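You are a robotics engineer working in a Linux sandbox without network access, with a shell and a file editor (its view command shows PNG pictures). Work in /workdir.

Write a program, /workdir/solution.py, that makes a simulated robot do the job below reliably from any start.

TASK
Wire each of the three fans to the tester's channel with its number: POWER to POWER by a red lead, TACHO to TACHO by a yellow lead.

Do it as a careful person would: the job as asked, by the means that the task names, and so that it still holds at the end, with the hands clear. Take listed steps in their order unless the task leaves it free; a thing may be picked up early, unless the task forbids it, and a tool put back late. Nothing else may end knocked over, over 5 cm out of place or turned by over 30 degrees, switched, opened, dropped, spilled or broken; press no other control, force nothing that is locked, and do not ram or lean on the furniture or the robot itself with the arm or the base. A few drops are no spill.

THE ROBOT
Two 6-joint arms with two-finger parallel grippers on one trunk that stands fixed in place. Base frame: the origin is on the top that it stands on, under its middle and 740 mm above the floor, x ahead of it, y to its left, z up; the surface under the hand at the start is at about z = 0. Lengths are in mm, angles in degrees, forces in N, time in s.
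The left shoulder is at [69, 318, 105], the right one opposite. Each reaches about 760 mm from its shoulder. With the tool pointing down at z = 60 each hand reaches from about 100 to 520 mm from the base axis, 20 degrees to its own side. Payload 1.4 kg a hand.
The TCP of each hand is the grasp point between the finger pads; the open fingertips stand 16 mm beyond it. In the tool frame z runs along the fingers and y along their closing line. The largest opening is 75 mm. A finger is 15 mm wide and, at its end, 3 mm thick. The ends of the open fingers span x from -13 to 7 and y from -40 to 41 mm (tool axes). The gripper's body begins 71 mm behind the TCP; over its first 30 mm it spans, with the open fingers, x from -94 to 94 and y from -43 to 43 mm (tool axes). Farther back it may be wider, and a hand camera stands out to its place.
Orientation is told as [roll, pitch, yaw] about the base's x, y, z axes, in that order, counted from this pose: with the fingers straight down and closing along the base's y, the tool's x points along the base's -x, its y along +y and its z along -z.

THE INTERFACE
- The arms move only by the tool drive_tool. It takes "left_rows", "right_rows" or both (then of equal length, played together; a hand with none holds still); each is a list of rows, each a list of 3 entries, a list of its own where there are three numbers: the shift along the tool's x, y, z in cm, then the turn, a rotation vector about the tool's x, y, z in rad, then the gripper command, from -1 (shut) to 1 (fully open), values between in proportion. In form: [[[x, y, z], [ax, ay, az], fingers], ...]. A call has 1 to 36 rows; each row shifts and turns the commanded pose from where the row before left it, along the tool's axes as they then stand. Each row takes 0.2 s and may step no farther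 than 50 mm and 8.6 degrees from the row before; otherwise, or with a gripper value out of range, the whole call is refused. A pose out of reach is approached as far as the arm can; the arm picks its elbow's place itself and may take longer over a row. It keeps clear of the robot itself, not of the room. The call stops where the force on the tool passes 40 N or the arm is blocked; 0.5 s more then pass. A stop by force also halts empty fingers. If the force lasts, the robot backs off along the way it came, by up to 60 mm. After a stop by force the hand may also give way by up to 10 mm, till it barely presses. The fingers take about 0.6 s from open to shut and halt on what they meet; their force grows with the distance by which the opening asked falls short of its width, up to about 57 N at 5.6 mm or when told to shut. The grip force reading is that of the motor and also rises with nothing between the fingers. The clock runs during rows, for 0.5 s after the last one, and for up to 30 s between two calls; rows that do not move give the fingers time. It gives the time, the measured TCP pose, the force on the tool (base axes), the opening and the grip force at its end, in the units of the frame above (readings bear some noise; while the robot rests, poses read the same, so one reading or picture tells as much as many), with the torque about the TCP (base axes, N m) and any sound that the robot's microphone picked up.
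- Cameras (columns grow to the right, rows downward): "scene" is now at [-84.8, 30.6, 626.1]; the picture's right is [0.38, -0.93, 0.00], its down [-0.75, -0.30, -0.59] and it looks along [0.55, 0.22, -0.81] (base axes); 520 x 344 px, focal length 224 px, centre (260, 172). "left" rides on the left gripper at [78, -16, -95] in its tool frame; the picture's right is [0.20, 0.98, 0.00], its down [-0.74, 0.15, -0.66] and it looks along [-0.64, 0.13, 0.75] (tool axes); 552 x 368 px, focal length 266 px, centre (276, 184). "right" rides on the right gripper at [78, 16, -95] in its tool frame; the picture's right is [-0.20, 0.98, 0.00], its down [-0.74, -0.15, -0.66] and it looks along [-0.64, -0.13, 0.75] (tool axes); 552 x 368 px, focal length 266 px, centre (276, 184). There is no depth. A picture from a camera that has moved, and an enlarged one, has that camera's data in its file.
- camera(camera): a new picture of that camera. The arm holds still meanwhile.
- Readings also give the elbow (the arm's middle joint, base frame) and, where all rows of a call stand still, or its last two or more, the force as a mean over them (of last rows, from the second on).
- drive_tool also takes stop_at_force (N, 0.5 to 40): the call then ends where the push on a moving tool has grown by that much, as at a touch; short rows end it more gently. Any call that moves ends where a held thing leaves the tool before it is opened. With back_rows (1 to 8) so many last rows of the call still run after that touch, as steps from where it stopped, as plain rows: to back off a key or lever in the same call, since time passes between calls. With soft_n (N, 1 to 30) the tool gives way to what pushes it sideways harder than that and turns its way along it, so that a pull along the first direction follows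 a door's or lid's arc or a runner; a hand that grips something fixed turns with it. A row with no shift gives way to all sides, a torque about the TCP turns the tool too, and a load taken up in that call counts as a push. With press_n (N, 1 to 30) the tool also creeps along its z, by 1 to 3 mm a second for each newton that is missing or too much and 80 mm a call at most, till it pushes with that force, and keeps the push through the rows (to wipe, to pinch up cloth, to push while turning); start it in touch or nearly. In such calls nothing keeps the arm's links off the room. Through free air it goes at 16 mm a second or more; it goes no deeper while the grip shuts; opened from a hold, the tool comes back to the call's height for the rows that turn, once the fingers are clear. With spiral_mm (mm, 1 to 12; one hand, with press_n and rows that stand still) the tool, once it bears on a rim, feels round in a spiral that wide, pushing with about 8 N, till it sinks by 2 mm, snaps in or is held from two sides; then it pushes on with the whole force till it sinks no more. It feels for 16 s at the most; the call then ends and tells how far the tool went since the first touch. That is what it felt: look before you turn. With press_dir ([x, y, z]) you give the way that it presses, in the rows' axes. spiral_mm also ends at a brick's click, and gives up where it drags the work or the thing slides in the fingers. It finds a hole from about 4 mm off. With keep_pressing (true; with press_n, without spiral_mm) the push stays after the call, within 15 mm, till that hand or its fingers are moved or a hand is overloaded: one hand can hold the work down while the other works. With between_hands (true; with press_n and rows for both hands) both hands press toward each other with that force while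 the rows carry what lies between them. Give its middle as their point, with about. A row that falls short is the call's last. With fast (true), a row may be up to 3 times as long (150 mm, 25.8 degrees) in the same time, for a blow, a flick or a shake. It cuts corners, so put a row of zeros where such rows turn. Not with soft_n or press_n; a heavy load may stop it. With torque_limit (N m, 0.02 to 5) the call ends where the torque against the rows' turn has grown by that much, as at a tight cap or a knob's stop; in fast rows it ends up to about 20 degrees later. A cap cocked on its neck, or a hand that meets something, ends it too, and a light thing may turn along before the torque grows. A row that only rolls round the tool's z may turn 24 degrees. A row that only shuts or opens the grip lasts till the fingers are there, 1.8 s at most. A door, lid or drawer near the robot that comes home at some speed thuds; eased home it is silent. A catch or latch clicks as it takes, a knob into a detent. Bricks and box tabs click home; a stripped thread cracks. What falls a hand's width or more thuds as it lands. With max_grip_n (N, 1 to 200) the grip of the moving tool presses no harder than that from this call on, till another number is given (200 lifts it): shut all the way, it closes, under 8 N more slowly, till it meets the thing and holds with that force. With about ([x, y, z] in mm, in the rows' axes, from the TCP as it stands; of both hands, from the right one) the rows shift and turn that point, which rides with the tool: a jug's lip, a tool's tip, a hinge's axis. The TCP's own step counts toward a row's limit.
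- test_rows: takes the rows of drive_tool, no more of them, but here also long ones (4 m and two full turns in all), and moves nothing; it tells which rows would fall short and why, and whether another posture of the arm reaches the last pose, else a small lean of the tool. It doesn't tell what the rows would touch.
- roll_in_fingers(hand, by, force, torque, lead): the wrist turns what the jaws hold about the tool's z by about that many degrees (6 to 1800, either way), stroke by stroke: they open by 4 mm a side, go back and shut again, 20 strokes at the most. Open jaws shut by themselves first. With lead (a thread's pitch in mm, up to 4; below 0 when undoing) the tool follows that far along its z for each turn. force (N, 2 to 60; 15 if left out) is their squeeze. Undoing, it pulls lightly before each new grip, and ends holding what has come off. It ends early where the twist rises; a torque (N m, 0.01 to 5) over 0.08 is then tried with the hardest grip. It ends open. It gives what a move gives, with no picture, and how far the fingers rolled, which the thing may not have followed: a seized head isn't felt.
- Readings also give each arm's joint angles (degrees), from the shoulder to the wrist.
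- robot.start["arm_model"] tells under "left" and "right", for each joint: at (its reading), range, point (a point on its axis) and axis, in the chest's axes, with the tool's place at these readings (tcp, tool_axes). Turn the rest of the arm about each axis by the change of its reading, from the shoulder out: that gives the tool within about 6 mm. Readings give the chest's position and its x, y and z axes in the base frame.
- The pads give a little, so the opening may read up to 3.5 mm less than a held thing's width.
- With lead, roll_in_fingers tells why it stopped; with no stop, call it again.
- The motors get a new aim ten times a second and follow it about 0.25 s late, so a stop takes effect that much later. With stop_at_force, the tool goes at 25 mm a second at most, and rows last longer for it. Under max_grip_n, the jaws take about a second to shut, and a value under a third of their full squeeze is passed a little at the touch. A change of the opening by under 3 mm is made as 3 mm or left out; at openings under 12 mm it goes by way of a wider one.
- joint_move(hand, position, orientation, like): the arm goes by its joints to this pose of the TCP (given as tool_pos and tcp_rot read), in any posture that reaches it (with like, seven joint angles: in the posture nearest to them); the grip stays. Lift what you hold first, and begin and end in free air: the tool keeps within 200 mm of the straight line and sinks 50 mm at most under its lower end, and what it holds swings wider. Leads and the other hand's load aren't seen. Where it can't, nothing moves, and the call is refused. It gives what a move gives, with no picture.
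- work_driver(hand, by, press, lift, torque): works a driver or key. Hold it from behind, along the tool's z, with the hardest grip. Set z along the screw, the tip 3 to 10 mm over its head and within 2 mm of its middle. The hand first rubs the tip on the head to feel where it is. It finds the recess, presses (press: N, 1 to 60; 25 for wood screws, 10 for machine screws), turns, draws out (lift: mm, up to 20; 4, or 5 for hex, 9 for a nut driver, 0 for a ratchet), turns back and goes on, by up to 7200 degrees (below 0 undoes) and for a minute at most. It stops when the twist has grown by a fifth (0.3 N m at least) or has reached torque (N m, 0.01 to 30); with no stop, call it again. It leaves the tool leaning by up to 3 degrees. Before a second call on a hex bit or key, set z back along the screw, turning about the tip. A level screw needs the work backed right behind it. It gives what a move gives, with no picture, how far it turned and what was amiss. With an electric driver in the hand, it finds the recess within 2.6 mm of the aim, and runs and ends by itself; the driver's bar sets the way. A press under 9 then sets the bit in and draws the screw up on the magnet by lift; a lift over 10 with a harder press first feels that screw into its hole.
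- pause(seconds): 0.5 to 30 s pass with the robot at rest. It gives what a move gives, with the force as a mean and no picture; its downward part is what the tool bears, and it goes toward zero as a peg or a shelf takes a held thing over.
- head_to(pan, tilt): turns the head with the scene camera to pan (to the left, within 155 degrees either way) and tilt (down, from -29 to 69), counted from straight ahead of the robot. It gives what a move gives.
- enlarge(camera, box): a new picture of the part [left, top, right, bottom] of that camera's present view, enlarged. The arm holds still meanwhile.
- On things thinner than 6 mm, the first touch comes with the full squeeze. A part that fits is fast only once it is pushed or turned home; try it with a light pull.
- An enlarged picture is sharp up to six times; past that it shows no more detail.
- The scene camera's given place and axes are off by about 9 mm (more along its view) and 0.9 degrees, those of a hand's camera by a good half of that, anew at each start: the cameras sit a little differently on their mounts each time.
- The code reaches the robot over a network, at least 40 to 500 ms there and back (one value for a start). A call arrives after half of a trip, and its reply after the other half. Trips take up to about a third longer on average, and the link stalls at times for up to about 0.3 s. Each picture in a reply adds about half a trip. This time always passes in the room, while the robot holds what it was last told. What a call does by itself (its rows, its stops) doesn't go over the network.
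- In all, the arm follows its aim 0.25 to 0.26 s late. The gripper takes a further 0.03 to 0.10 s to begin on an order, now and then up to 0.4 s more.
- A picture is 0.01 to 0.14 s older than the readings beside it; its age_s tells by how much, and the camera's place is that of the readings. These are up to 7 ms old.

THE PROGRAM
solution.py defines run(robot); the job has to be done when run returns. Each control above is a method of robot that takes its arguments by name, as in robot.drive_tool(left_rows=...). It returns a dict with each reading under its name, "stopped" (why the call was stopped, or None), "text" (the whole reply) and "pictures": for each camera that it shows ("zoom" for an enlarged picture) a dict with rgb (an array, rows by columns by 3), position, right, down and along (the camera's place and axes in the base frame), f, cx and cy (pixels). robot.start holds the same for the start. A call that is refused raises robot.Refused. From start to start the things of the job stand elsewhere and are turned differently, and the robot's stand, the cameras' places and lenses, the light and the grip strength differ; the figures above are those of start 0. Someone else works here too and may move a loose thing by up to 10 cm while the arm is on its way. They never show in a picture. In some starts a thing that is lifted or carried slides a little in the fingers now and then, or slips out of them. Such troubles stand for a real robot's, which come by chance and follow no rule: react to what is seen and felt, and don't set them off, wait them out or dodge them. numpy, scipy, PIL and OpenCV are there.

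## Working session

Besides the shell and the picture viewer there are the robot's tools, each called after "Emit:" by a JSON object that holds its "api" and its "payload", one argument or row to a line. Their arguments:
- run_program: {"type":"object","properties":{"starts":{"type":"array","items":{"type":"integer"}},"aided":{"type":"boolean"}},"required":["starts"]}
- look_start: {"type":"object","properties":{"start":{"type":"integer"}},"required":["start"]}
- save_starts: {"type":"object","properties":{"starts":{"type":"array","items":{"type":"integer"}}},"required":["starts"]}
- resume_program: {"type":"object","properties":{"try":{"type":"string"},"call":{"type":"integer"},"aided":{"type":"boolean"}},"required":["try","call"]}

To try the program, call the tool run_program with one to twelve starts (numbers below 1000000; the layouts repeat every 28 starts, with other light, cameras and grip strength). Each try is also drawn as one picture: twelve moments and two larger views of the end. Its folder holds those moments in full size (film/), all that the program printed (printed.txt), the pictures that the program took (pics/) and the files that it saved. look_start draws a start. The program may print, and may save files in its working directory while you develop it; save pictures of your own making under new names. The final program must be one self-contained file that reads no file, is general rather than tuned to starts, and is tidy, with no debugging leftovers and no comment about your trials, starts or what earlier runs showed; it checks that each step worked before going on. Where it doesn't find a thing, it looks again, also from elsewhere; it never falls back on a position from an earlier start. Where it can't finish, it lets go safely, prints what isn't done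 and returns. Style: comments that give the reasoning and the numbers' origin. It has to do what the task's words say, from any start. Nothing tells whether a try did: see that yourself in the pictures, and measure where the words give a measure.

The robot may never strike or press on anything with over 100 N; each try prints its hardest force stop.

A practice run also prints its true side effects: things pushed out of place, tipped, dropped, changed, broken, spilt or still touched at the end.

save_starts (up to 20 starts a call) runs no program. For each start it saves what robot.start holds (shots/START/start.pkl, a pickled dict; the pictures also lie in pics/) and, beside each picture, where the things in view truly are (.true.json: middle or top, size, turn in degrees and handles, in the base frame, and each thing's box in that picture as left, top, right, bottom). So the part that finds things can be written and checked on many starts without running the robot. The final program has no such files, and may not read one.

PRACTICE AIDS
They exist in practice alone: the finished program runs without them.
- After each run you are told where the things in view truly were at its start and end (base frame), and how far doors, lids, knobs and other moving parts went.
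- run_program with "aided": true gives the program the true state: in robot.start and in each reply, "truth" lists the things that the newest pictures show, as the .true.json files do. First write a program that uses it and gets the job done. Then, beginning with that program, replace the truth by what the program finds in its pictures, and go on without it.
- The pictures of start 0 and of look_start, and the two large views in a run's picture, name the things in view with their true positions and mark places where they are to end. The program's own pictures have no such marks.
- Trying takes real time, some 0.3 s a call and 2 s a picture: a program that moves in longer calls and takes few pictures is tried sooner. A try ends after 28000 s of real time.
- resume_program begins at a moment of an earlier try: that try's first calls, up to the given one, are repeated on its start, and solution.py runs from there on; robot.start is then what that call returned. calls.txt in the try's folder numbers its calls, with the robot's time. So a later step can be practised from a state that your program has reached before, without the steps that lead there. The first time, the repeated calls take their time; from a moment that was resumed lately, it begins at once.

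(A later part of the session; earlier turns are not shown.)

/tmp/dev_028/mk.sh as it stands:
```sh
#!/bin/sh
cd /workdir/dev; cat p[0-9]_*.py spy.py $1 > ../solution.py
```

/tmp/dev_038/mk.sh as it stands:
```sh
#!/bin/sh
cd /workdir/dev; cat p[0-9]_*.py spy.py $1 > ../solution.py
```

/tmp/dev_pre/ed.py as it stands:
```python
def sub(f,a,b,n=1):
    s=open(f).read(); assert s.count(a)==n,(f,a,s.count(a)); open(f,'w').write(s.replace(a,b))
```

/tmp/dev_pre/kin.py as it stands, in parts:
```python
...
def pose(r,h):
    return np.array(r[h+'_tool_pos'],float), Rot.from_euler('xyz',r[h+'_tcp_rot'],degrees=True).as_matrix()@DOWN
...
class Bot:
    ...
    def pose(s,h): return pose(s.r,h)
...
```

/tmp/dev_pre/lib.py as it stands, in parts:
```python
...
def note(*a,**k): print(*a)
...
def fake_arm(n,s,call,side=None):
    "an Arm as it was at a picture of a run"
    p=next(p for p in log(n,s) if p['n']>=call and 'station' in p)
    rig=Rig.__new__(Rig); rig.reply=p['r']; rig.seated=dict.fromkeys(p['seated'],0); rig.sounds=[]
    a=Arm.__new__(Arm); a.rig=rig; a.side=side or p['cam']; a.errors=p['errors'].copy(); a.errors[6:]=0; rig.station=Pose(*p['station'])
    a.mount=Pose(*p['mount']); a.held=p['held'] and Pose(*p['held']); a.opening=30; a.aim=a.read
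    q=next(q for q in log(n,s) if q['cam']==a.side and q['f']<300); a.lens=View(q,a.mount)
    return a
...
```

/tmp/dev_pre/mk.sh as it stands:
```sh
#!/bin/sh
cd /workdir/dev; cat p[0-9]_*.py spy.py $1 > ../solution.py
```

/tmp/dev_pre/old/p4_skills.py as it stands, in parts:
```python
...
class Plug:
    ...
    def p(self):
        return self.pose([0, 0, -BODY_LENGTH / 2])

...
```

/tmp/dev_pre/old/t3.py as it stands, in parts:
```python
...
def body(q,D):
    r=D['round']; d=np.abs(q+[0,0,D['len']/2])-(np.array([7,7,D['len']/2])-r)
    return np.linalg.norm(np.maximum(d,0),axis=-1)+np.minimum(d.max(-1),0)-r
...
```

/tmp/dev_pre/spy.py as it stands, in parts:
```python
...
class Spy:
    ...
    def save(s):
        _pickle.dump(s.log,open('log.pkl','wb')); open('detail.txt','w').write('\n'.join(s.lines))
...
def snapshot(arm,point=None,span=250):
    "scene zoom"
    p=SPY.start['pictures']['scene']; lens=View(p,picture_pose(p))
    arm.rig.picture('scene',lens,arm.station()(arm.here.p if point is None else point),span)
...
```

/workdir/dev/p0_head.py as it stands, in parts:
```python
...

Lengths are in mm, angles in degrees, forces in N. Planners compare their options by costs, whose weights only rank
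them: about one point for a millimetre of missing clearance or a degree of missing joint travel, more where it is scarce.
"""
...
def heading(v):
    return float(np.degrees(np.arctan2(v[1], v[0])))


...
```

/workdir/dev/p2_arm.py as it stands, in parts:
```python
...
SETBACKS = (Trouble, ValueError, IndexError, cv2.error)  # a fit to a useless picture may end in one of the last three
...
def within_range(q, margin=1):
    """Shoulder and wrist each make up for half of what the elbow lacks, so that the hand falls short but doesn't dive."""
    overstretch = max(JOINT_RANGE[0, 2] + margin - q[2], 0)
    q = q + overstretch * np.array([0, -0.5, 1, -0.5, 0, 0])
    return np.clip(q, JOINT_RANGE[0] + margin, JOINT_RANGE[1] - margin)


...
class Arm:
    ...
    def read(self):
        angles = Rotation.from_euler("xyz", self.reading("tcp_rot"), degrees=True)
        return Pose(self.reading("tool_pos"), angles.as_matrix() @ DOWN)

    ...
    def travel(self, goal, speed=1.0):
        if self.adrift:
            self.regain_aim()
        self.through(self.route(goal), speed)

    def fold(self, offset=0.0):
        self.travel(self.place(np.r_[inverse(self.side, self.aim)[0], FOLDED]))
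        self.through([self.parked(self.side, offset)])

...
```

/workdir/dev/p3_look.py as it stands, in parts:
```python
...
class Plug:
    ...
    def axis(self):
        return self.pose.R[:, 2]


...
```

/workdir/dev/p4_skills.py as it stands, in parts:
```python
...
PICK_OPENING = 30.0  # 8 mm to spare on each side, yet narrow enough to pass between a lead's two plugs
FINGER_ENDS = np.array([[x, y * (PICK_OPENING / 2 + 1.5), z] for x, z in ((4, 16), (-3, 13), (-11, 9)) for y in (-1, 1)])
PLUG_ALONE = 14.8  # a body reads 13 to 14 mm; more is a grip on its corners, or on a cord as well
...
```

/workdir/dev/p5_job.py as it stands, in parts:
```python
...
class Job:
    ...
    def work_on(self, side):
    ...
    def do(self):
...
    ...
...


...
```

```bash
        costs = [plan_grasp(self.arm, plug, self.others(plug, ends))[0] + plug.p[0] / 50 for plug in ends]
        return ends[int(np.argmin(costs))], min(costs)

    def tow(self, lead, ends):
        """Fetch the lead by its cord, with either arm. Returns whether that was possible."""
        plans = {arm: plan_tow(arm, ends) for arm in self.rig.arms.values()}
        arm = min(plans, key=lambda arm: plans[arm][0] + 15 * (arm is not self.arm))
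        _, point, axes = plans[arm]
        note("tow", arm.side, [round(min(p[0], 999)) for p in plans.values()])
        if point is None:
            return False
        self.use(arm)
        take_cord(arm, lead.colour, point, axes)
        lead.last_seen = []
        draw_out(arm, self.arm, lead, self.spares)
        put_down(arm, lead.side)
        self.use(self.arm)
        return True

    def take(self, lead, another_way):
        """Get one of the lead's plugs into the hand: a loose one, or else one out of its jack, to begin anew.

        another_way breaks a run of failures: a free lead is then moved first, and a plugged one is taken out.
        """
        arm, proud, ends, lead.ends = self.arm, self.rig.proud, lead.ends, []
        plugged = sorted((jack for jack in lead.jacks if jack in self.rig.seated), key=lambda jack: jack not in proud)
        if not plugged or not (another_way or plugged[0] in proud):
            lead.last_seen = ends = ends or self.find_loose(lead)
            plug, cost = self.easiest(ends)
            if not plugged and (cost > 85 or another_way) and self.tow(lead, ends):  # 85: cramped, and needs a regrip
                lead.last_seen = ends = self.find_loose(lead)
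                plug, cost = self.easiest(ends)
            if not plugged or cost < np.inf:
                pick(arm, plug, self.others(plug, ends))
                lead.last_seen = []
                if not plugged:
                    self.hang_free(lead)
                return
        unplug(arm, plugged[0])
        self.hang_free(lead)
        if another_way and len(plugged) == 2:
            self.lay_down(lead)
            unplug(arm, plugged[1])
            self.hang_free(lead)

    def hang_free(self, lead):
        """Lift the held end till the cord hangs clear of everything, which undoes its loops and snags."""
        arm, anchor, lead.last_seen = self.arm, self.anchor(lead), []
        if anchor is None:
            draw_out(arm, arm, lead, self.spares)
        else:
            note("hang free")
            arm.travel(aloft(arm, anchor, 330), 0.6)
        measure_hold(arm, lead.colour, 3)
        if anchor is None and pitch_of(arm.held) <= UPRIGHT:  # come down by the wall anyway, to lay the free end flat
            arm.travel(at(FINGERTIP, wall_site(arm, lead.side) + [25, 0, 85], 20), 0.6)

    def lay_down(self, lead):
        lead.last_seen = [lay_down(self.active, lead.colour, lead.side, self.anchor(lead), self.spares)]

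    def let_go(self, lead):
        """After a setback: set down what the hand holds, as gently as can still be done, and open it."""
        arm = self.active
        with contextlib.suppress(*SETBACKS):
            if arm.holds(1):
                arm.grip(0, force=30)
            arm.travel(arm.here.shifted(30 * Z), 0.5)
            if arm.held and arm.holds(9):
                self.lay_down(lead)
        with contextlib.suppress(*SETBACKS):
            if arm.holds(1):
                put_down(arm, lead.side)
        arm.held = None
        arm.grip(PICK_OPENING)

    # ----- Wiring

    def seat(self, lead):
        """Put the held plug into the lead's next jack, or lay it down for a better grip. Returns whether it is home."""
        arm, jack = self.arm, self.empty(lead)[0]
        for attempt, sidestep in enumerate((0, 0, -20, 20)):
            for _ in range(2):
                if UPRIGHT < pitch_of(arm.held) < 110:
                    stand_up(arm, lead.colour, lead.side)
            yaw = plan_insertion(arm, jack)
            if yaw is None:
                self.lay_down(lead)
                return False
            if insert(arm, jack, yaw, sidestep * lead.side):
                return jack not in self.empty(lead)
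            if not measure_hold(arm, lead.colour, 15) or attempt == 1:  # its own cord may be in the way
                self.hang_free(lead)
        raise Trouble(f"the plug doesn't go into {name_of(jack)}")

    def wire(self, lead):
        """Plug both ends in; after seven failures in a row the lead is left for the next round."""
        failures = 0
        for _ in range(14):
            if not self.empty(lead) or failures >= 7 or self.out_of_time:
                break
            try:
                self.use(self.arm)
                self.take(lead, another_way=failures % 3 == 2)
                failures = 0 if self.seat(lead) else failures + 1
            except SETBACKS as trouble:
                note("TROUBLE", trouble)
                note("EXC", "" if isinstance(trouble, Trouble) else __import__("traceback").format_exc())
                print(f"{lead.colour} lead {lead.channel}: {trouble}")
                snapshot(self.active, [60, lead.side * 130, 30], 650)
                failures += 4 if isinstance(trouble, Missing) else 1
                self.let_go(lead)
            if self.rig.pops:
                self.inspect()

    def inspect(self):
        self.unseen = list(self.rig.seated)
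        self.use(self.arm)
        self.rig.pops = 0
        self.unseen = verify(self.arm, self.unseen)

    def work_on(self, side):
        self.use(self.arm)
        self.waiting = []
        self.share_out(side)
        while self.waiting:
            self.wire(self.waiting.pop(0))
        for lead in self.leads:  # those that are half done, or have a plug standing proud
            if self.anchor(lead) is not None:
                self.wire(lead)

    def do(self):
        """Both sides, an inspection, and the hand drawn clear; again while something is amiss."""
        self.begin()
        for _ in range(4):
            for step in (lambda: self.work_on(1), lambda: self.work_on(-1), self.inspect, lambda: self.active.fold()):
                try:
                    step()
                except SETBACKS as trouble:
                    note("TROUBLE outside", trouble)
                    note("EXC", "" if isinstance(trouble, Trouble) else __import__("traceback").format_exc())
                    print(trouble)
            if self.out_of_time or not (self.rig.pops or any(map(self.empty, self.leads))):
                break

    def report(self):
        empty = [jack for lead in self.leads for jack in self.empty(lead)]
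        print("Not done: " + ", ".join(map(name_of, empty)) if empty else "All twelve plugs have snapped home.")
        if self.unseen:
            print("Couldn't be inspected: " + ", ".join(map(name_of, self.unseen)))


def run(robot):
    job = Job(robot)
    try:
        job.do()
    except SETBACKS as trouble:
        print(trouble)
    job.report()
EOF
awk 'length>120{print FILENAME": "FNR": "length}' p[0-9]_*.py; cat /workdir/n.sh; grep -n "__repr__" -A4 /tmp/dev_pre/p3_look.py
```

```text
p0_head.py: 15: 121
p2_arm.py: 71: 122
p4_skills.py: 12: 121
p4_skills.py: 143: 126
p4_skills.py: 266: 156
p4_skills.py: 377: 174
#!/bin/sh
# n.sh RUN START [from to] : notes, or all details in a range of calls
f=/workdir/runs/$(printf %03d $1)_start$2/detail.txt
if [ -z "$3" ]; then grep -h '^\*' $f | grep -v "  \['stops so far" | grep -E "${G:-.}" | cut -c2-${W:-200}; else awk -F'[][]' -v a=$3 -v b=$4 '$2>=a && $2<=b' $f | sed "s/\['stops so.*//" | cut -c1-${W:-160}; fi
73:    def __repr__(self):
74-        roll = (np.degrees(np.arctan2(self.pose.R[2, 1], self.pose.R[2, 0])) + 45) % 90 - 45
75-        odd = f"/s{-np.degrees(np.arcsin(self.axis[2])):.0f}r{roll:.0f}" if abs(self.axis[2]) > .1 or abs(roll) > 6 else ""
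76-        return f"{self.colour[0]}({','.join(str(int(v)) for v in self.p.round())})@{heading(self.axis):.0f}{odd}q{self.quality * 100:.0f}"
77-
```

```bash
cd /workdir/dev; PYTHONPATH=. python3 - <<'EOF'
from ed import sub
sub('p0_head.py','''Lengths are in mm, angles in degrees, forces in N. Planners compare their options by costs, whose weights only rank
them: about one point for a millimetre of missing clearance or a degree of missing joint travel, more where it is scarce.''','''Lengths are in mm, angles in degrees, forces in N. Planners compare their options by costs, whose weights only rank
them: a few points for each millimetre of missing clearance, or degree of missing joint travel.''')
sub('p2_arm.py','''"""Shoulder and wrist each make up for half of what the elbow lacks, so that the hand falls short but doesn't dive."""''','''"""Shoulder and wrist make up for what the elbow lacks, so that the hand falls short but doesn't dive."""''')
sub('p4_skills.py','''FINGER_ENDS = np.array([[x, y * (PICK_OPENING / 2 + 1.5), z] for x, z in ((4, 16), (-3, 13), (-11, 9)) for y in (-1, 1)])''','''FINGER_ENDS = np.array([[x, side * (PICK_OPENING / 2 + 1.5), z]
                        for x, z in ((4, 16), (-3, 13), (-11, 9)) for side in (-1, 1)])''')
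sub('p5_job.py','''        for _ in range(4):
            for step in (lambda: self.work_on(1), lambda: self.work_on(-1), self.inspect, lambda: self.active.fold()):
                try:
                    step()
                except SETBACKS as trouble:
''','''        for _ in range(4):
            smooth = True
            for step in (lambda: self.work_on(1), lambda: self.work_on(-1), self.inspect, lambda: self.active.fold()):
                try:
                    step()
                except SETBACKS as trouble:
                    smooth = False
''')
sub('p5_job.py','''            if self.out_of_time or not (self.rig.pops or any(map(self.empty, self.leads))):''','''            if self.out_of_time or (smooth and not self.rig.pops and not any(map(self.empty, self.leads))):''')
EOF
cat >> spy.py <<'EOF'
def _repr(self):
    roll = (np.degrees(np.arctan2(self.pose.R[2, 1], self.pose.R[2, 0])) + 45) % 90 - 45
    odd = f"/s{-np.degrees(np.arcsin(self.axis[2])):.0f}r{roll:.0f}" if abs(self.axis[2]) > .1 or abs(roll) > 6 else ""
    return f"{self.colour[0]}({','.join(str(int(v)) for v in self.p.round())})@{heading(self.axis):.0f}{odd}q{self.quality * 100:.0f}"
Plug.__repr__=_repr
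EOF
sed -n '/^def _repr/,$p' spy.py >> lib.py
sed -i 's/rig.sounds=\[\]/rig.snaps=rig.pops=0; rig.proud={}/' lib.py
cat > e21.py <<'EOF'
def run(robot):
    global SPY
    import traceback
    SPY=Spy(robot); np.set_printoptions(suppress=True); t=_time.process_time(); job=None
    try:
        job=Job(SPY); job.do(); snapshot(job.arm,[60,0,30],650); job.report()
    except Trouble as e: note('GAVE UP',e); print('GAVE UP',e)
    except KeyboardInterrupt: print('TIME')
    except Exception as e: note('CRASH',traceback.format_exc()); print('CRASH',repr(e))
    finally:
        SPY.save(); print('seated',job and len(job.rig.seated),'troubles',sum('TROUBLE' in l for l in SPY.lines),'cpu',round(_time.process_time()-t))
EOF
cat > final.py <<'EOF'
"builds the final file: the parts without the logging lines"
import glob,re,sys
src=''.join(open(f).read() for f in sorted(glob.glob('/workdir/dev/p[0-9]_*.py')))
out=''.join(l for l in src.splitlines(True) if not re.match(r'\s*(note|detail|snapshot)\(',l))
compile(out,'solution','exec')
for i,l in enumerate(out.splitlines(),1):
    if len(l)>120: print('long',i)
open(sys.argv[1],'w').write(out)
EOF
python3 final.py /tmp/final.py; python3 names.py /tmp/final.py; wc /tmp/final.py
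cat > /tmp/astdiff.py <<'EOF'
import ast,glob,difflib,re
def load(d):
    src=''.join(open(f).read() for f in sorted(glob.glob(d+'/p[0-9]_*.py')))
    src=''.join(l for l in src.splitlines(True) if not re.match(r'\s*(note|detail|snapshot)\(',l))
    t=ast.parse(src); out={}
    def strip(n):
        if n.body and isinstance(n.body[0],ast.Expr) and isinstance(n.body[0].value,ast.Constant): n.body=n.body[1:] or [ast.Pass()]
    for n in ast.walk(t):
        if isinstance(n,(ast.FunctionDef,ast.ClassDef)): strip(n)
    for n in t.body:
        if isinstance(n,ast.ClassDef):
            for m in n.body:
                if isinstance(m,ast.FunctionDef): out[n.name+'.'+m.name]=ast.unparse(m)
        elif isinstance(n,ast.FunctionDef): out[n.name]=ast.unparse(n)
        elif isinstance(n,ast.Assign): out[ast.unparse(n.targets[0])]=ast.unparse(n)
    return out
a,b=load('/tmp/dev_pre'),load('/workdir/dev')
print('removed',[k for k in a if k not in b]); print('added',[k for k in b if k not in a])
for k in a:
    if k in b and a[k]!=b[k]:
        print('==',k)
        for l in difflib.unified_diff(a[k].splitlines(),b[k].splitlines(),lineterm='',n=0):
            if l[:2] not in('--','++','@@'): print(l[0],l[1:].strip()[:210])
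EOF
python3 /tmp/astdiff.py
```

```text
undefined set()
unused ['run']
 1978 13046 98803 /tmp/final.py
removed ['_patch', 'Plug.__repr__', 'Job.check']
added ['patch', 'merged', 'BESIDE_PLUG', 'PUSH', 'Job.others', 'Job.inspect', 'Job.report', 'run']
== View.__init__
- def __init__(self, picture, pose, gains=1.0):
- self.rgb = picture['rgb'].astype(np.float32) * np.float32(gains)
+ def __init__(self, picture, pose):
+ self.rgb = picture['rgb'].astype(np.float32)
== falling_edges
- def falling_edges(image, inner, outer, allowed):
+ def falling_edges(image, inner, outer):
- uv = inner[:, None] + (outer - inner)[:, None] * steps[:, None]
- profile = sample(image, uv)
+ profile = sample(image, inner[:, None] + (outer - inner)[:, None] * steps[:, None])
- peak = np.argmax(drop * allowed(uv[:, 1:-1]), 1)
+ peak = np.argmax(drop, 1)
- found = (drop * allowed(uv[:, 1:-1]))[rows, peak] > 0
- return (inner + (outer - inner) * at[:, None], found & (at > 0.08) & (at < 0.92))
+ return (inner + (outer - inner) * at[:, None], (drop[rows, peak] > 0) & (at > 0.08) & (at < 0.92))
== disc_scores
- mean = lambda image, shape: cv2.filter2D(sample(image, uv), -1, (shape / shape.sum()).astype(np.float32))
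- mat = mean(view.mask['green'], ring)
- return {colour: np.maximum(mean(view.mask[colour], disc) - mean(view.mask[colour], ring) - mat, 0) for colour in PIN}
+ 
+ def mean(colour, shape):
+ return cv2.filter2D(sample(view.mask[colour], uv), -1, (shape / shape.sum()).astype(np.float32))
+ mat = mean('green', ring)
+ return {colour: np.maximum(mean(colour, disc) - mean(colour, ring) - mat, 0) for colour in PIN}
== disc_edges
- uv, found = falling_edges(view.tint[colour], inner, outer, lambda uv: 1.0)
+ uv, found = falling_edges(view.tint[colour], inner, outer)
== locate_camera
- starts = [np.zeros(6)]
+ beginnings = [np.zeros(6)]
- starts.append(d)
+ beginnings.append(d)
- for d in starts:
+ for d in beginnings:
== outline
- uv, found = falling_edges(view.tint[colour], points - across, points + across, lambda uv: 1.0)
+ uv, found = falling_edges(view.tint[colour], points - across, points + across)
== refine_plug
- disc = lambda mm: cv2.getStructuringElement(cv2.MORPH_ELLIPSE, (int(mm * px) | 1,) * 2)
+ 
+ def disc(mm):
+ return cv2.getStructuringElement(cv2.MORPH_ELLIPSE, (int(mm * px) | 1,) * 2)
== hide_fingers
- finger = np.array([[4, 0, 15.5], [4, 3.5, 15.5], [7, 0, 0], [7, 0, -40], [7, 13.5, -40], [-11, 3.5, 9], [-40, 13.5, -40]])
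+ corners = np.array([[4, 0, 15.5], [4, 3.5, 15.5], [7, 0, 0], [7, 0, -40], [7, 13.5, -40], [-11, 3.5, 9], [-40, 13.5, -40]])
- view.hidden |= silhouette(view, tool((finger + Y * opening / 2) * [1, side, 1]), margin * view.scale(tool(FINGERTIP)))
+ finger = tool((corners + Y * opening / 2) * [1, side, 1])
+ view.hidden |= silhouette(view, finger, margin * view.scale(tool(FINGERTIP)))
== standing_proud
- covered = lambda points: sample(view.mask[colour], view.project(place + points)).mean()
+ 
+ def covered(points):
+ return sample(view.mask[colour], view.project(place + points)).mean()
- plug, quality = max((refine_plug(view, colour, Pose(place + z * Z, tool_axes(yaw)), [0.5, 0.5, 5, 1, 1, 10]) for z in (0, 6)), key=lambda fit: fit[1])
+ fits = [refine_plug(view, colour, Pose(place + z * Z, tool_axes(yaw)), [0.5, 0.5, 5, 1, 1, 10]) for z in (0, 6)]
+ plug, quality = max(fits, key=lambda fit: fit[1])
== mount_error
- misfit = lambda d: (view.project(tips - d) - seen).ravel() / px
+ 
+ def misfit(d):
+ return (view.project(tips - d) - seen).ravel() / px
== find_station
- best = (total.max(), Pose(np.r_[low + step * np.array(np.unravel_index(total.argmax(), total.shape)), 0], axes))
+ origin = low + step * np.array(np.unravel_index(total.argmax(), total.shape))
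+ best = (total.max(), Pose(np.r_[origin, 0], axes))
== PLUG_PATTERN
- PLUG_PATTERN = ((None, 1.0, _patch((-25, -20, -14, -8, -3), (-4, 0, 4))), (None, -0.4, _patch((-33.5, -35), (-1, 1))), ('dark', 0.4, _patch((-32, -34, -36), (-2, 0, 2))), (None, 0.2, _patch((-41, -43, -45), (0,
+ PLUG_PATTERN = ((None, 1.0, patch((-25, -20, -14, -8, -3), (-4, 0, 4))), (None, -0.4, patch((-33.5, -35), (-1, 1))), ('dark', 0.4, patch((-32, -34, -36), (-2, 0, 2))), (None, 0.2, patch((-41, -43, -45), (0,))),
== spot_plugs
- mask = view.mask[colour]
- depth = cv2.distanceTransform(mask.astype(np.uint8), cv2.DIST_L2, 3)
+ depth = cv2.distanceTransform(view.mask[colour].astype(np.uint8), cv2.DIST_L2, 3)
== body_distance
- def body_distance(q):
+ def body_distance(points):
- return np.linalg.norm(np.maximum(np.abs(q + Z * half[2]) - half, 0), axis=-1)
+ return np.linalg.norm(np.maximum(np.abs(points - MIDDLE) - half, 0), axis=-1)
== SETBACKS
- SETBACKS = (Trouble, ValueError, cv2.error)
+ SETBACKS = (Trouble, ValueError, IndexError, cv2.error)
== within_range
- return np.clip(q + overstretch * np.array([0, -0.5, 1, -0.5, 0, 0]), JOINT_RANGE[0] + margin, JOINT_RANGE[1] - margin)
+ q = q + overstretch * np.array([0, -0.5, 1, -0.5, 0, 0])
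+ return np.clip(q, JOINT_RANGE[0] + margin, JOINT_RANGE[1] - margin)
== straight
- def straight(start, goal, step=30.0):
+ def straight(start, goal, step):
== Arm.__init__
- self.aim, self.adrift = (self.read, False)
+ self.aim = self.read
+ self.adrift = False
== Arm.drive
- rows = [[(step.p / 10).tolist(), np.radians(turn_of(step.R)).tolist(), 2 * self.opening / FULL_OPENING - 1] for step in (a.inverse() @ b for a, b in zip(part, part[1:]))]
+ fingers = 2 * self.opening / FULL_OPENING - 1
+ rows = [[(step.p / 10).tolist(), np.radians(turn_of(step.R)).tolist(), fingers] for step in (a.inverse() @ b for a, b in zip(part, part[1:]))]
== Arm.regain_aim
- if self.adrift:
- self.aim = self.read if self.rig.reply['stopped'] else self.aim
+ if self.adrift and self.rig.reply['stopped']:
+ self.aim = self.read
== Arm.calibrate
- return error
+ return
== Arm.grip
- return self.reading('width')
== Arm.orient
- rim_points = locate_camera(view, search)
- if rim_points >= ENOUGH_RIM:
+ located = locate_camera(view, search) >= ENOUGH_RIM
+ if located:
- return (view, rim_points)
+ return (view, located)
== Rig.__init__
- self.sounds, self.pops_explained = ([], 0)
- self.seated, self.proud = ({}, {})
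+ self.seated = {}
+ self.proud = {}
+ self.snaps = 0
+ self.pops = 0
== Rig.call
- self.sounds += [word for word in ('snap', 'pop') if word in str(reply.get('heard', ''))]
+ heard = str(reply.get('heard', ''))
+ self.snaps += 'snap' in heard
+ self.pops += 'pop' in heard
== in_sight
- lens = arm.lens
- uv = lens.project(points, camera)
- tips = lens.project(FINGERTIP + np.outer([-1, 1], Y) * (arm.opening / 2))
- fingers = (uv[:, 1] > tips[:, 1].min() - 12) & (np.abs(uv[:, 0] - tips[:, 0].mean()) < 110 + 0.9 * (uv[:, 1] - tips[:, 1].min()))
+ uv = arm.lens.project(points, camera)
+ tips = arm.lens.project(FINGERTIP + np.outer([-1, 1], Y) * (arm.opening / 2))
+ below = uv[:, 1] - tips[:, 1].min()
+ fingers = (below > -12) & (np.abs(uv[:, 0] - tips[:, 0].mean()) < 110 + 0.9 * below)
- return quality * (lens.inside(uv, 20) & ahead & ~fingers & ~hidden)
+ return quality * (arm.lens.inside(uv, 20) & ahead & ~fingers & ~hidden)
== viewpoint
- if worth > best[0] and np.all(np.greater(arm.room(q), (0, 30, 15, 30))):
+ if worth > best[0] and np.all(np.greater(arm.room(q), Room(solid=0, things=30, robot=15, cords=30))):
== see_plugs
- seen_before = any((other.colour == colour and np.linalg.norm(view.project(other.p) - uv) < 12 * view.scale(other.p) for other in known if other.quality > 0.85))
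+ seen_before = any((np.linalg.norm(view.project(other.p) - uv) < 12 * view.scale(other.p) for other in known if other.colour == colour and other.quality > 0.85))
== survey
- view, rim_points = arm.orient()
+ view, located = arm.orient()
- earlier = plugs
- for plug in see_plugs(arm, view, plugs, wanted):
- plug.sure = rim_points >= ENOUGH_RIM
- off = lambda other: np.linalg.norm(plug.p - other.p)
- vague = [other for other in earlier if not (plug.sure and other.sure) and plug.axis @ other.axis > 0.95]
- same = sorted((other for other in plugs if other.colour == plug.colour and off(other) < (36 if other in vague else 12)), key=off)[:1]
- plugs = [other for other in plugs if other not in same] + [max(same + [plug], key=lambda p: (p.sure, p.quality))]
+ found = see_plugs(arm, view, plugs, wanted)
+ for plug in found:
+ plug.sure = located
+ plugs = merged(plugs, found)
== verify
- view, rim_points = arm.orient()
+ view, located = arm.orient()
- if worth > 0.15 and rim_points >= ENOUGH_RIM:
+ if worth > 0.15 and located:
== FINGER_ENDS
- FINGER_ENDS = np.array([[x, y * (PICK_OPENING / 2 + 1.5), z] for x, z in ((4, 16), (-3, 13), (-11, 9)) for y in (-1, 1)])
+ FINGER_ENDS = np.array([[x, side * (PICK_OPENING / 2 + 1.5), z] for x, z in ((4, 16), (-3, 13), (-11, 9)) for side in (-1, 1)])
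== FOOTPRINT
- FOOTPRINT = _patch(range(-36, 16, 3), range(-15, 16, 3))
+ FOOTPRINT = patch(range(-36, 16, 3), range(-15, 16, 3))
== grasp_pose
- neighbours = [other for other in neighbours if np.linalg.norm(other.p - plug.p) < 50]
+ near = [plug] + [other for other in neighbours if np.linalg.norm(other.p - plug.p) < 50]
- return min(6, *(body_distance(other.pose.inverse()(ends)).min() for other in [plug] + neighbours)) - abs(shift) / 20
+ return min(6, *(body_distance(other.pose.inverse()(ends)).min() for other in near)) - abs(shift) / 20
== plan_grasp
- for roll in range(0, 360, 10):
- for skew in (0, 12, -12, 24, -24):
- axes = plug.pose.R @ turn(Z * roll) @ turn(X * skew) @ turn(-Y * pitch)
- lean = abs((roll + 45) % 90 - 45)
- work = 0 if 0 < pitch < UPRIGHT else 15 if 0 < pitch <= 100 else 75
- cost = work + skew ** 2 / 20 + lean ** 2 / 12 + max(abs(pitch) - 62, 0) ** 2 / 50
- if axes[2, 2] < -0.7 and axes[2, 0] < 0.52:
- options.append((cost + (0 if keep is None else np.linalg.norm(axes - keep) * 10), axes))
+ for roll, skew in itertools.product(range(0, 360, 10), (0, 12, -12, 24, -24)):
+ axes = plug.pose.R @ turn(Z * roll) @ turn(X * skew) @ turn(-Y * pitch)
+ lean = abs((roll + 45) % 90 - 45)
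+ work = 0 if 0 < pitch < UPRIGHT else 15 if 0 < pitch <= 100 else 75
+ cost = work + skew ** 2 / 20 + lean ** 2 / 12 + max(abs(pitch) - 62, 0) ** 2 / 50
+ if axes[2, 2] < -0.7 and axes[2, 0] < 0.52:
+ options.append((cost + (0 if keep is None else np.linalg.norm(axes - keep) * 10), axes))
- room = min(slack(q), slack(arm.joints_for(hover(plug, axes, 30))))
- if room < 3 or sunk > 7:
+ travel = min(slack(q), slack(arm.joints_for(hover(plug, axes, 30))))
+ if travel < 3 or sunk > 7:
- clearance, _, _, cords = arm.room(q, PICK_OPENING)
- if clearance > 0:
- cost += 3 * max(10 - room, 0) + 5 * max(8 - clearance, 0) + 5 * max(2 - beside, 0) + max(-cords, 0) / 1.5
- cost += 4 * max(50 - q[2], 0)
+ room = arm.room(q, PICK_OPENING)
+ if room.solid > 0:
+ cost += 3 * max(10 - travel, 0) + 5 * max(8 - room.solid, 0) + 5 * max(2 - beside, 0)
+ cost += max(-room.cords, 0) / 1.5 + 4 * max(50 - q[2], 0)
== relocate
- off = lambda spot: np.linalg.norm(spot.p - plug.p) + 15 * np.linalg.norm(spot.axis - plug.axis)
- near = sorted((spot for spot in spots if spot.colour == plug.colour and off(spot) < 40), key=off)
+ off = {spot: np.linalg.norm(spot.p - plug.p) + 15 * np.linalg.norm(spot.axis - plug.axis) for spot in spots}
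+ near = sorted((spot for spot in spots if spot.colour == plug.colour and off[spot] < 40), key=off.get)
- return (found, seen + [other for other in known if all((np.linalg.norm(other.p - new.p) > 11 for new in seen))])
+ return (found, seen + [old for old in known if all((np.linalg.norm(old.p - new.p) > 11 for new in seen))])
== pick
- last, (cost, axes) = (axes, plan_grasp(arm, plug, neighbours, axes))
+ last, axes = (axes, plan_grasp(arm, plug, neighbours, axes)[1])
== aloft
- poses = [Pose(np.r_[point[:2], height] - turn(Z * bearing) @ X * 50, tool_axes(bearing, tilt)) for tilt in (45, 55, 65, 75)]
+ place = np.r_[point[:2], height] - turn(Z * bearing) @ X * 50
+ poses = [Pose(place, tool_axes(bearing, tilt)) for tilt in (45, 55, 65, 75)]
== draw_out
- beyond = lambda direction, distance: (JACKS[jack] + turn(Z * direction) @ X * distance) * [1, 1, 0] + Z * BODY_WIDTH / 2
+ 
+ def beyond(direction, distance):
+ return (JACKS[jack] + turn(Z * direction) @ X * distance) * [1, 1, 0] + Z * BODY_WIDTH / 2
- return unfitness(picker, beyond(direction, 250), direction, neighbours) + abs(abs(direction) - 120) / 3 + 4 * max(40 - arm.room(q).solid, 0) + 60 * sum((abs(direction - before) < 12 for before in lead.drawn))
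+ tried = sum((abs(direction - before) < 12 for before in lead.drawn))
+ return unfitness(picker, beyond(direction, 250), direction, neighbours) + abs(abs(direction) - 120) / 3 + 4 * max(40 - arm.room(q).solid, 0) + 60 * tried
== plan_tow
- for plug, behind, skew, tilt, lean in itertools.product(ends, (35, 60, 85, 110), range(-45, 46, 15), range(-20, 41, 10), range(-20, 21, 10)):
+ attitudes = list(itertools.product(range(-45, 46, 15), range(-20, 41, 10), range(-20, 21, 10), (0, 180)))
+ for plug, behind in itertools.product(ends, (35, 60, 85, 110)):
- for sense in (0, 180):
+ for skew, tilt, lean, sense in attitudes:
- room = min(slack(q), slack(arm.joints_for(cord_pose(point, axes).shifted(30 * Z))))
- if room > 3 and support(point) == 0:
- clearance, _, _, cords = arm.room(q, PICK_OPENING)
- if clearance > 3:
- cost += 3 * max(15 - room, 0) + 3 * max(18 - clearance, 0) + max(-cords, 0) / 1.5
+ travel = min(slack(q), slack(arm.joints_for(cord_pose(point, axes).shifted(30 * Z))))
+ if travel > 3 and support(point) == 0:
+ room = arm.room(q, PICK_OPENING)
+ if room.solid > 3:
+ cost += 3 * max(15 - travel, 0) + 3 * max(18 - room.solid, 0) + max(-room.cords, 0) / 1.5
== take_cord
- width = cv2.distanceTransform(view.mask[colour].astype(np.uint8), cv2.DIST_L2, 3) / view.scale(point)
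- middle = view.on_plane(np.argwhere((width > 0.6 * CORD_RADIUS) & (cv2.dilate(width, np.ones((31, 31))) < 4))[:, ::-1], CORD_RADIUS)
- off = np.linalg.norm(middle - point, axis=1)
- if off.min(initial=99) > 30:
+ depth = cv2.distanceTransform(view.mask[colour].astype(np.uint8), cv2.DIST_L2, 3) / view.scale(point)
+ ridge = (depth > 0.6 * CORD_RADIUS) & (cv2.dilate(depth, np.ones((31, 31))) < 4)
+ middles = view.on_plane(np.argwhere(ridge)[:, ::-1], CORD_RADIUS)
+ off = np.linalg.norm(middles - point, axis=1)
+ if off.min(initial=np.inf) > 30:
- point = middle[np.linalg.norm(middle - middle[off.argmin()], axis=1) < 4].mean(0)
+ point = middles[np.linalg.norm(middles - middles[off.argmin()], axis=1) < 4].mean(0)
== wall_site
- sites = [np.array([WALL_X, side * y, 0]) for y in (140, 100, 50, 0)]
- return max(sites, key=lambda site: min(arm.room(arm.joints_for(at(FINGERTIP, site + [12, 0, 45], 30)), BODY_WIDTH).solid, 3))
+ 
+ def room(site):
+ return min(arm.room(arm.joints_for(at(FINGERTIP, site + [12, 0, 45], 30)), BODY_WIDTH).solid, 3)
+ return max((np.array([WALL_X, side * y, 0]) for y in (140, 100, 50, 0)), key=room)
== lay_down
- outline = np.vstack([arm.held(BODY_SHAPE), arm.held([Z * PIN[colour]]), [FINGERTIP]])
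- lowest = (outline @ tool_axes(0, tilt).T)[:, 2].min()
+ corners = np.vstack([arm.held(BODY_SHAPE), arm.held([Z * PIN[colour]]), [FINGERTIP]])
+ lowest = (corners @ tool_axes(0, tilt).T)[:, 2].min()
- cost = 3 * stretch + bend / 5 + (anchor is not None) * max(bend - 60, 0) + abs(abs(place[1]) - 275) / 5 + abs(place[0] - 20) / 10 + 4 * max(8 - slack(q), 0) + unfitness(arm, place, direction, neighbours)
+ cost = 3 * stretch + bend / 5 + (anchor is not None) * max(bend - 60, 0) + 4 * max(8 - slack(q), 0) + abs(abs(place[1]) - 275) / 5 + abs(place[0] - 20) / 10 + unfitness(arm, place, direction, neighbours)
- cost, pose, left = chosen
+ _, pose, laid = chosen
- view.hidden |= silhouette(view, (arm.here @ arm.held)(np.vstack([BODY_SHAPE, RELIEF_SHAPE])), 3 * view.scale(arm.here.p))
+ held = (arm.here @ arm.held)(np.vstack([BODY_SHAPE, RELIEF_SHAPE]))
+ view.hidden |= silhouette(view, held, 3 * view.scale(arm.here.p))
- return Plug(colour, left, 0.0)
+ return Plug(colour, laid, 0.0)
== plan_insertion
- room, (clearance, _, _, cords) = (min(slack(home), slack(above)), arm.room(home, BODY_WIDTH))
- if room > 2 and clearance > -0.5:
- worth = min(room, 12) + min(clearance, 14) + min(cords, 0) / 5 - abs(yaw) / 15
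- best = max(best, (worth, yaw))
- return best[1] if 0 < pitch_of(arm.held) < 42 and arm.reading('width') < PLUG_ALONE else None
+ travel, room = (min(slack(home), slack(above)), arm.room(home, BODY_WIDTH))
+ if travel > 2 and room.solid > -0.5:
+ best = max(best, (min(travel, 12) + min(room.solid, 14) + min(room.cords, 0) / 5 - abs(yaw) / 15, yaw))
+ return best[1] if 0 < pitch_of(arm.held) < UPRIGHT + 4 and arm.reading('width') < PLUG_ALONE else None
== press
- snaps = arm.rig.sounds.count('snap')
- along = arm.held.R[:, 2].tolist()
- if arm.drive(poses, press_n=25, press_dir=along, **options):
+ snaps, along = (arm.rig.snaps, arm.held.R[:, 2].tolist())
+ if arm.drive(poses, press_n=PUSH, press_dir=along, **options):
- return arm.rig.sounds.count('snap') > snaps
+ return arm.rig.snaps > snaps
== insert
- pin = lambda: (arm.here @ arm.held)(Z * PIN[colour]) - JACKS[jack]
- above = lambda gap, aside=0: insertion_pose(arm, jack, yaw, gap).shifted(aside * Y)
+ 
+ def pin():
+ return (arm.here @ arm.held)(Z * PIN[colour]) - JACKS[jack]
+ 
+ def above(gap, aside=0):
+ return insertion_pose(arm, jack, yaw, gap).shifted(aside * Y)
- if home or (np.linalg.norm(pin()[:2]) < 2 - min(pin()[2], 0) / 2 and rock(arm, colour)):
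+ in_hole = np.linalg.norm(pin()[:2]) < 2 - min(pin()[2], 0) / 2
+ if home or (in_hole and rock(arm, colour)):
== rock
- home = press(arm, [arm.aim @ tip @ Pose(0 * Z, turn([*lean, 0])) @ tip.inverse() for lean in leans])
- return home
+ return press(arm, [arm.aim @ tip @ Pose(0 * Z, turn([*lean, 0])) @ tip.inverse() for lean in leans])
== release
- arm.grip(26)
+ arm.grip(BESIDE_PLUG)
== unplug
- yaw = arm.rig.seated[jack]
- goal = Pose(JACKS[jack] + Z * (arm.rig.proud.get(jack, 0) + 1), tool_axes(yaw)) @ nominal_hold(20).inverse()
- arm.opening = 26
+ rig, hold = (arm.rig, nominal_hold(20))
+ goal = Pose(JACKS[jack] + Z * (rig.proud.get(jack, 0) + 1), tool_axes(rig.seated[jack])) @ hold.inverse()
+ arm.opening = BESIDE_PLUG
- arm.grip(26)
+ arm.grip(BESIDE_PLUG)
- del arm.rig.seated[jack]
- arm.rig.proud.pop(jack, None)
- arm.held = nominal_hold(20)
- pops = arm.rig.sounds.count('pop')
+ del rig.seated[jack]
+ rig.proud.pop(jack, None)
+ arm.held, pops = (hold, rig.pops)
- arm.rig.pops_explained += arm.rig.sounds.count('pop') > pops
+ rig.pops = max(pops, rig.pops - 1)
== unlike_a_lead
- return abs(np.linalg.norm(a.p - b.p) - 48) / 5 + np.linalg.norm(a.axis - b.axis) * 6 + abs((a.p - b.p) @ a.axis) / 5
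+ gap = a.p - b.p
+ return abs(np.linalg.norm(gap) - 48) / 5 + np.linalg.norm(a.axis - b.axis) * 6 + abs(gap @ a.axis) / 5
== recognise
- candidates = [plug for plug in rest if plug.colour == lead.colour and np.linalg.norm(plug.p - lead.ends[0].p) < 200]
- now = min(itertools.permutations(candidates + [None] * 2, len(lead.ends)), key=lambda now: cost(lead.ends, now))
+ near = [plug for plug in rest if plug.colour == lead.colour and np.linalg.norm(plug.p - lead.ends[0].p) < 200]
+ now = min(itertools.permutations(near + [None] * 2, len(lead.ends)), key=lambda now: cost(lead.ends, now))
== Lead.__init__
- self.ends, self.last_seen, self.drawn = ([], [], [])
+ self.ends = []
+ self.last_seen = []
+ self.drawn = []
== Job.__init__
- self.arm = self.active = None
+ self.arm = None
+ self.active = None
== Job.begin
- score, rig.station = find_station(View(picture, picture_pose(picture)))
- if score > 6:
+ score, station = find_station(View(picture, picture_pose(picture)))
+ if score > len(JACKS) / 2:
+ rig.station = station
== Job.use
- tried = []
+ discs, tried = (np.array(list(JACKS.values())) + 10 * Z, [])
- arm.travel(viewpoint(arm, np.array(list(JACKS.values())) + 10 * Z, np.ones(len(JACKS)), tried=tried)[0])
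+ arm.travel(viewpoint(arm, discs, np.ones(len(discs)), tried=tried)[0])
== Job.share_out
+ 
+ def own(plugs):
+ return [plug for plug in plugs if plug.p[1] * side > 0]
+ 
+ def enough(plugs, views):
+ return views >= 2 and len(pair_up(own(plugs))) >= min(len(untouched), 3)
- own = lambda plugs: [plug for plug in plugs if plug.p[1] * side > 0]
- plugs = own(survey(self.arm, points, 1.0 * (points[:, 2] < 10), PIN, lambda plugs, views: views >= 2 and len(pair_up(own(plugs))) >= min(len(untouched), 3)))
+ plugs = own(survey(self.arm, points, 1.0 * (points[:, 2] < 10), PIN, enough))
== Job.easiest
- costs = [plan_grasp(self.arm, plug, self.spares + [end for end in ends if end is not plug])[0] + plug.p[0] / 50 for plug in ends]
+ costs = [plan_grasp(self.arm, plug, self.others(plug, ends))[0] + plug.p[0] / 50 for plug in ends]
== Job.take
- arm, ends, lead.ends = (self.arm, lead.ends, [])
- plugged = sorted((jack for jack in lead.jacks if jack in self.rig.seated), key=lambda jack: jack not in self.rig.proud)
- if not plugged or not (another_way or plugged[0] in self.rig.proud):
+ arm, proud, ends, lead.ends = (self.arm, self.rig.proud, lead.ends, [])
+ plugged = sorted((jack for jack in lead.jacks if jack in self.rig.seated), key=lambda jack: jack not in proud)
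+ if not plugged or not (another_way or plugged[0] in proud):
- pick(arm, plug, self.spares + [end for end in ends if end is not plug])
+ pick(arm, plug, self.others(plug, ends))
== Job.wire
- if self.rig.sounds.count('pop') > self.rig.pops_explained:
- self.check()
+ if self.rig.pops:
+ self.inspect()
== Job.do
- for side in (1, -1):
+ smooth = True
+ for step in (lambda: self.work_on(1), lambda: self.work_on(-1), self.inspect, lambda: self.active.fold()):
- self.work_on(side)
+ step()
+ smooth = False
- self.check()
- if self.out_of_time or not any(map(self.empty, self.leads)):
+ if self.out_of_time or (smooth and (not self.rig.pops) and (not any(map(self.empty, self.leads)))):
```

```bash
cd /workdir/dev; ./mk.sh e21.py; python3 names.py ../solution.py; rm -rf /tmp/dev_039; cp -r /workdir/dev /tmp/dev_039
```

```text
undefined set()
unused ['run', 'run']
```

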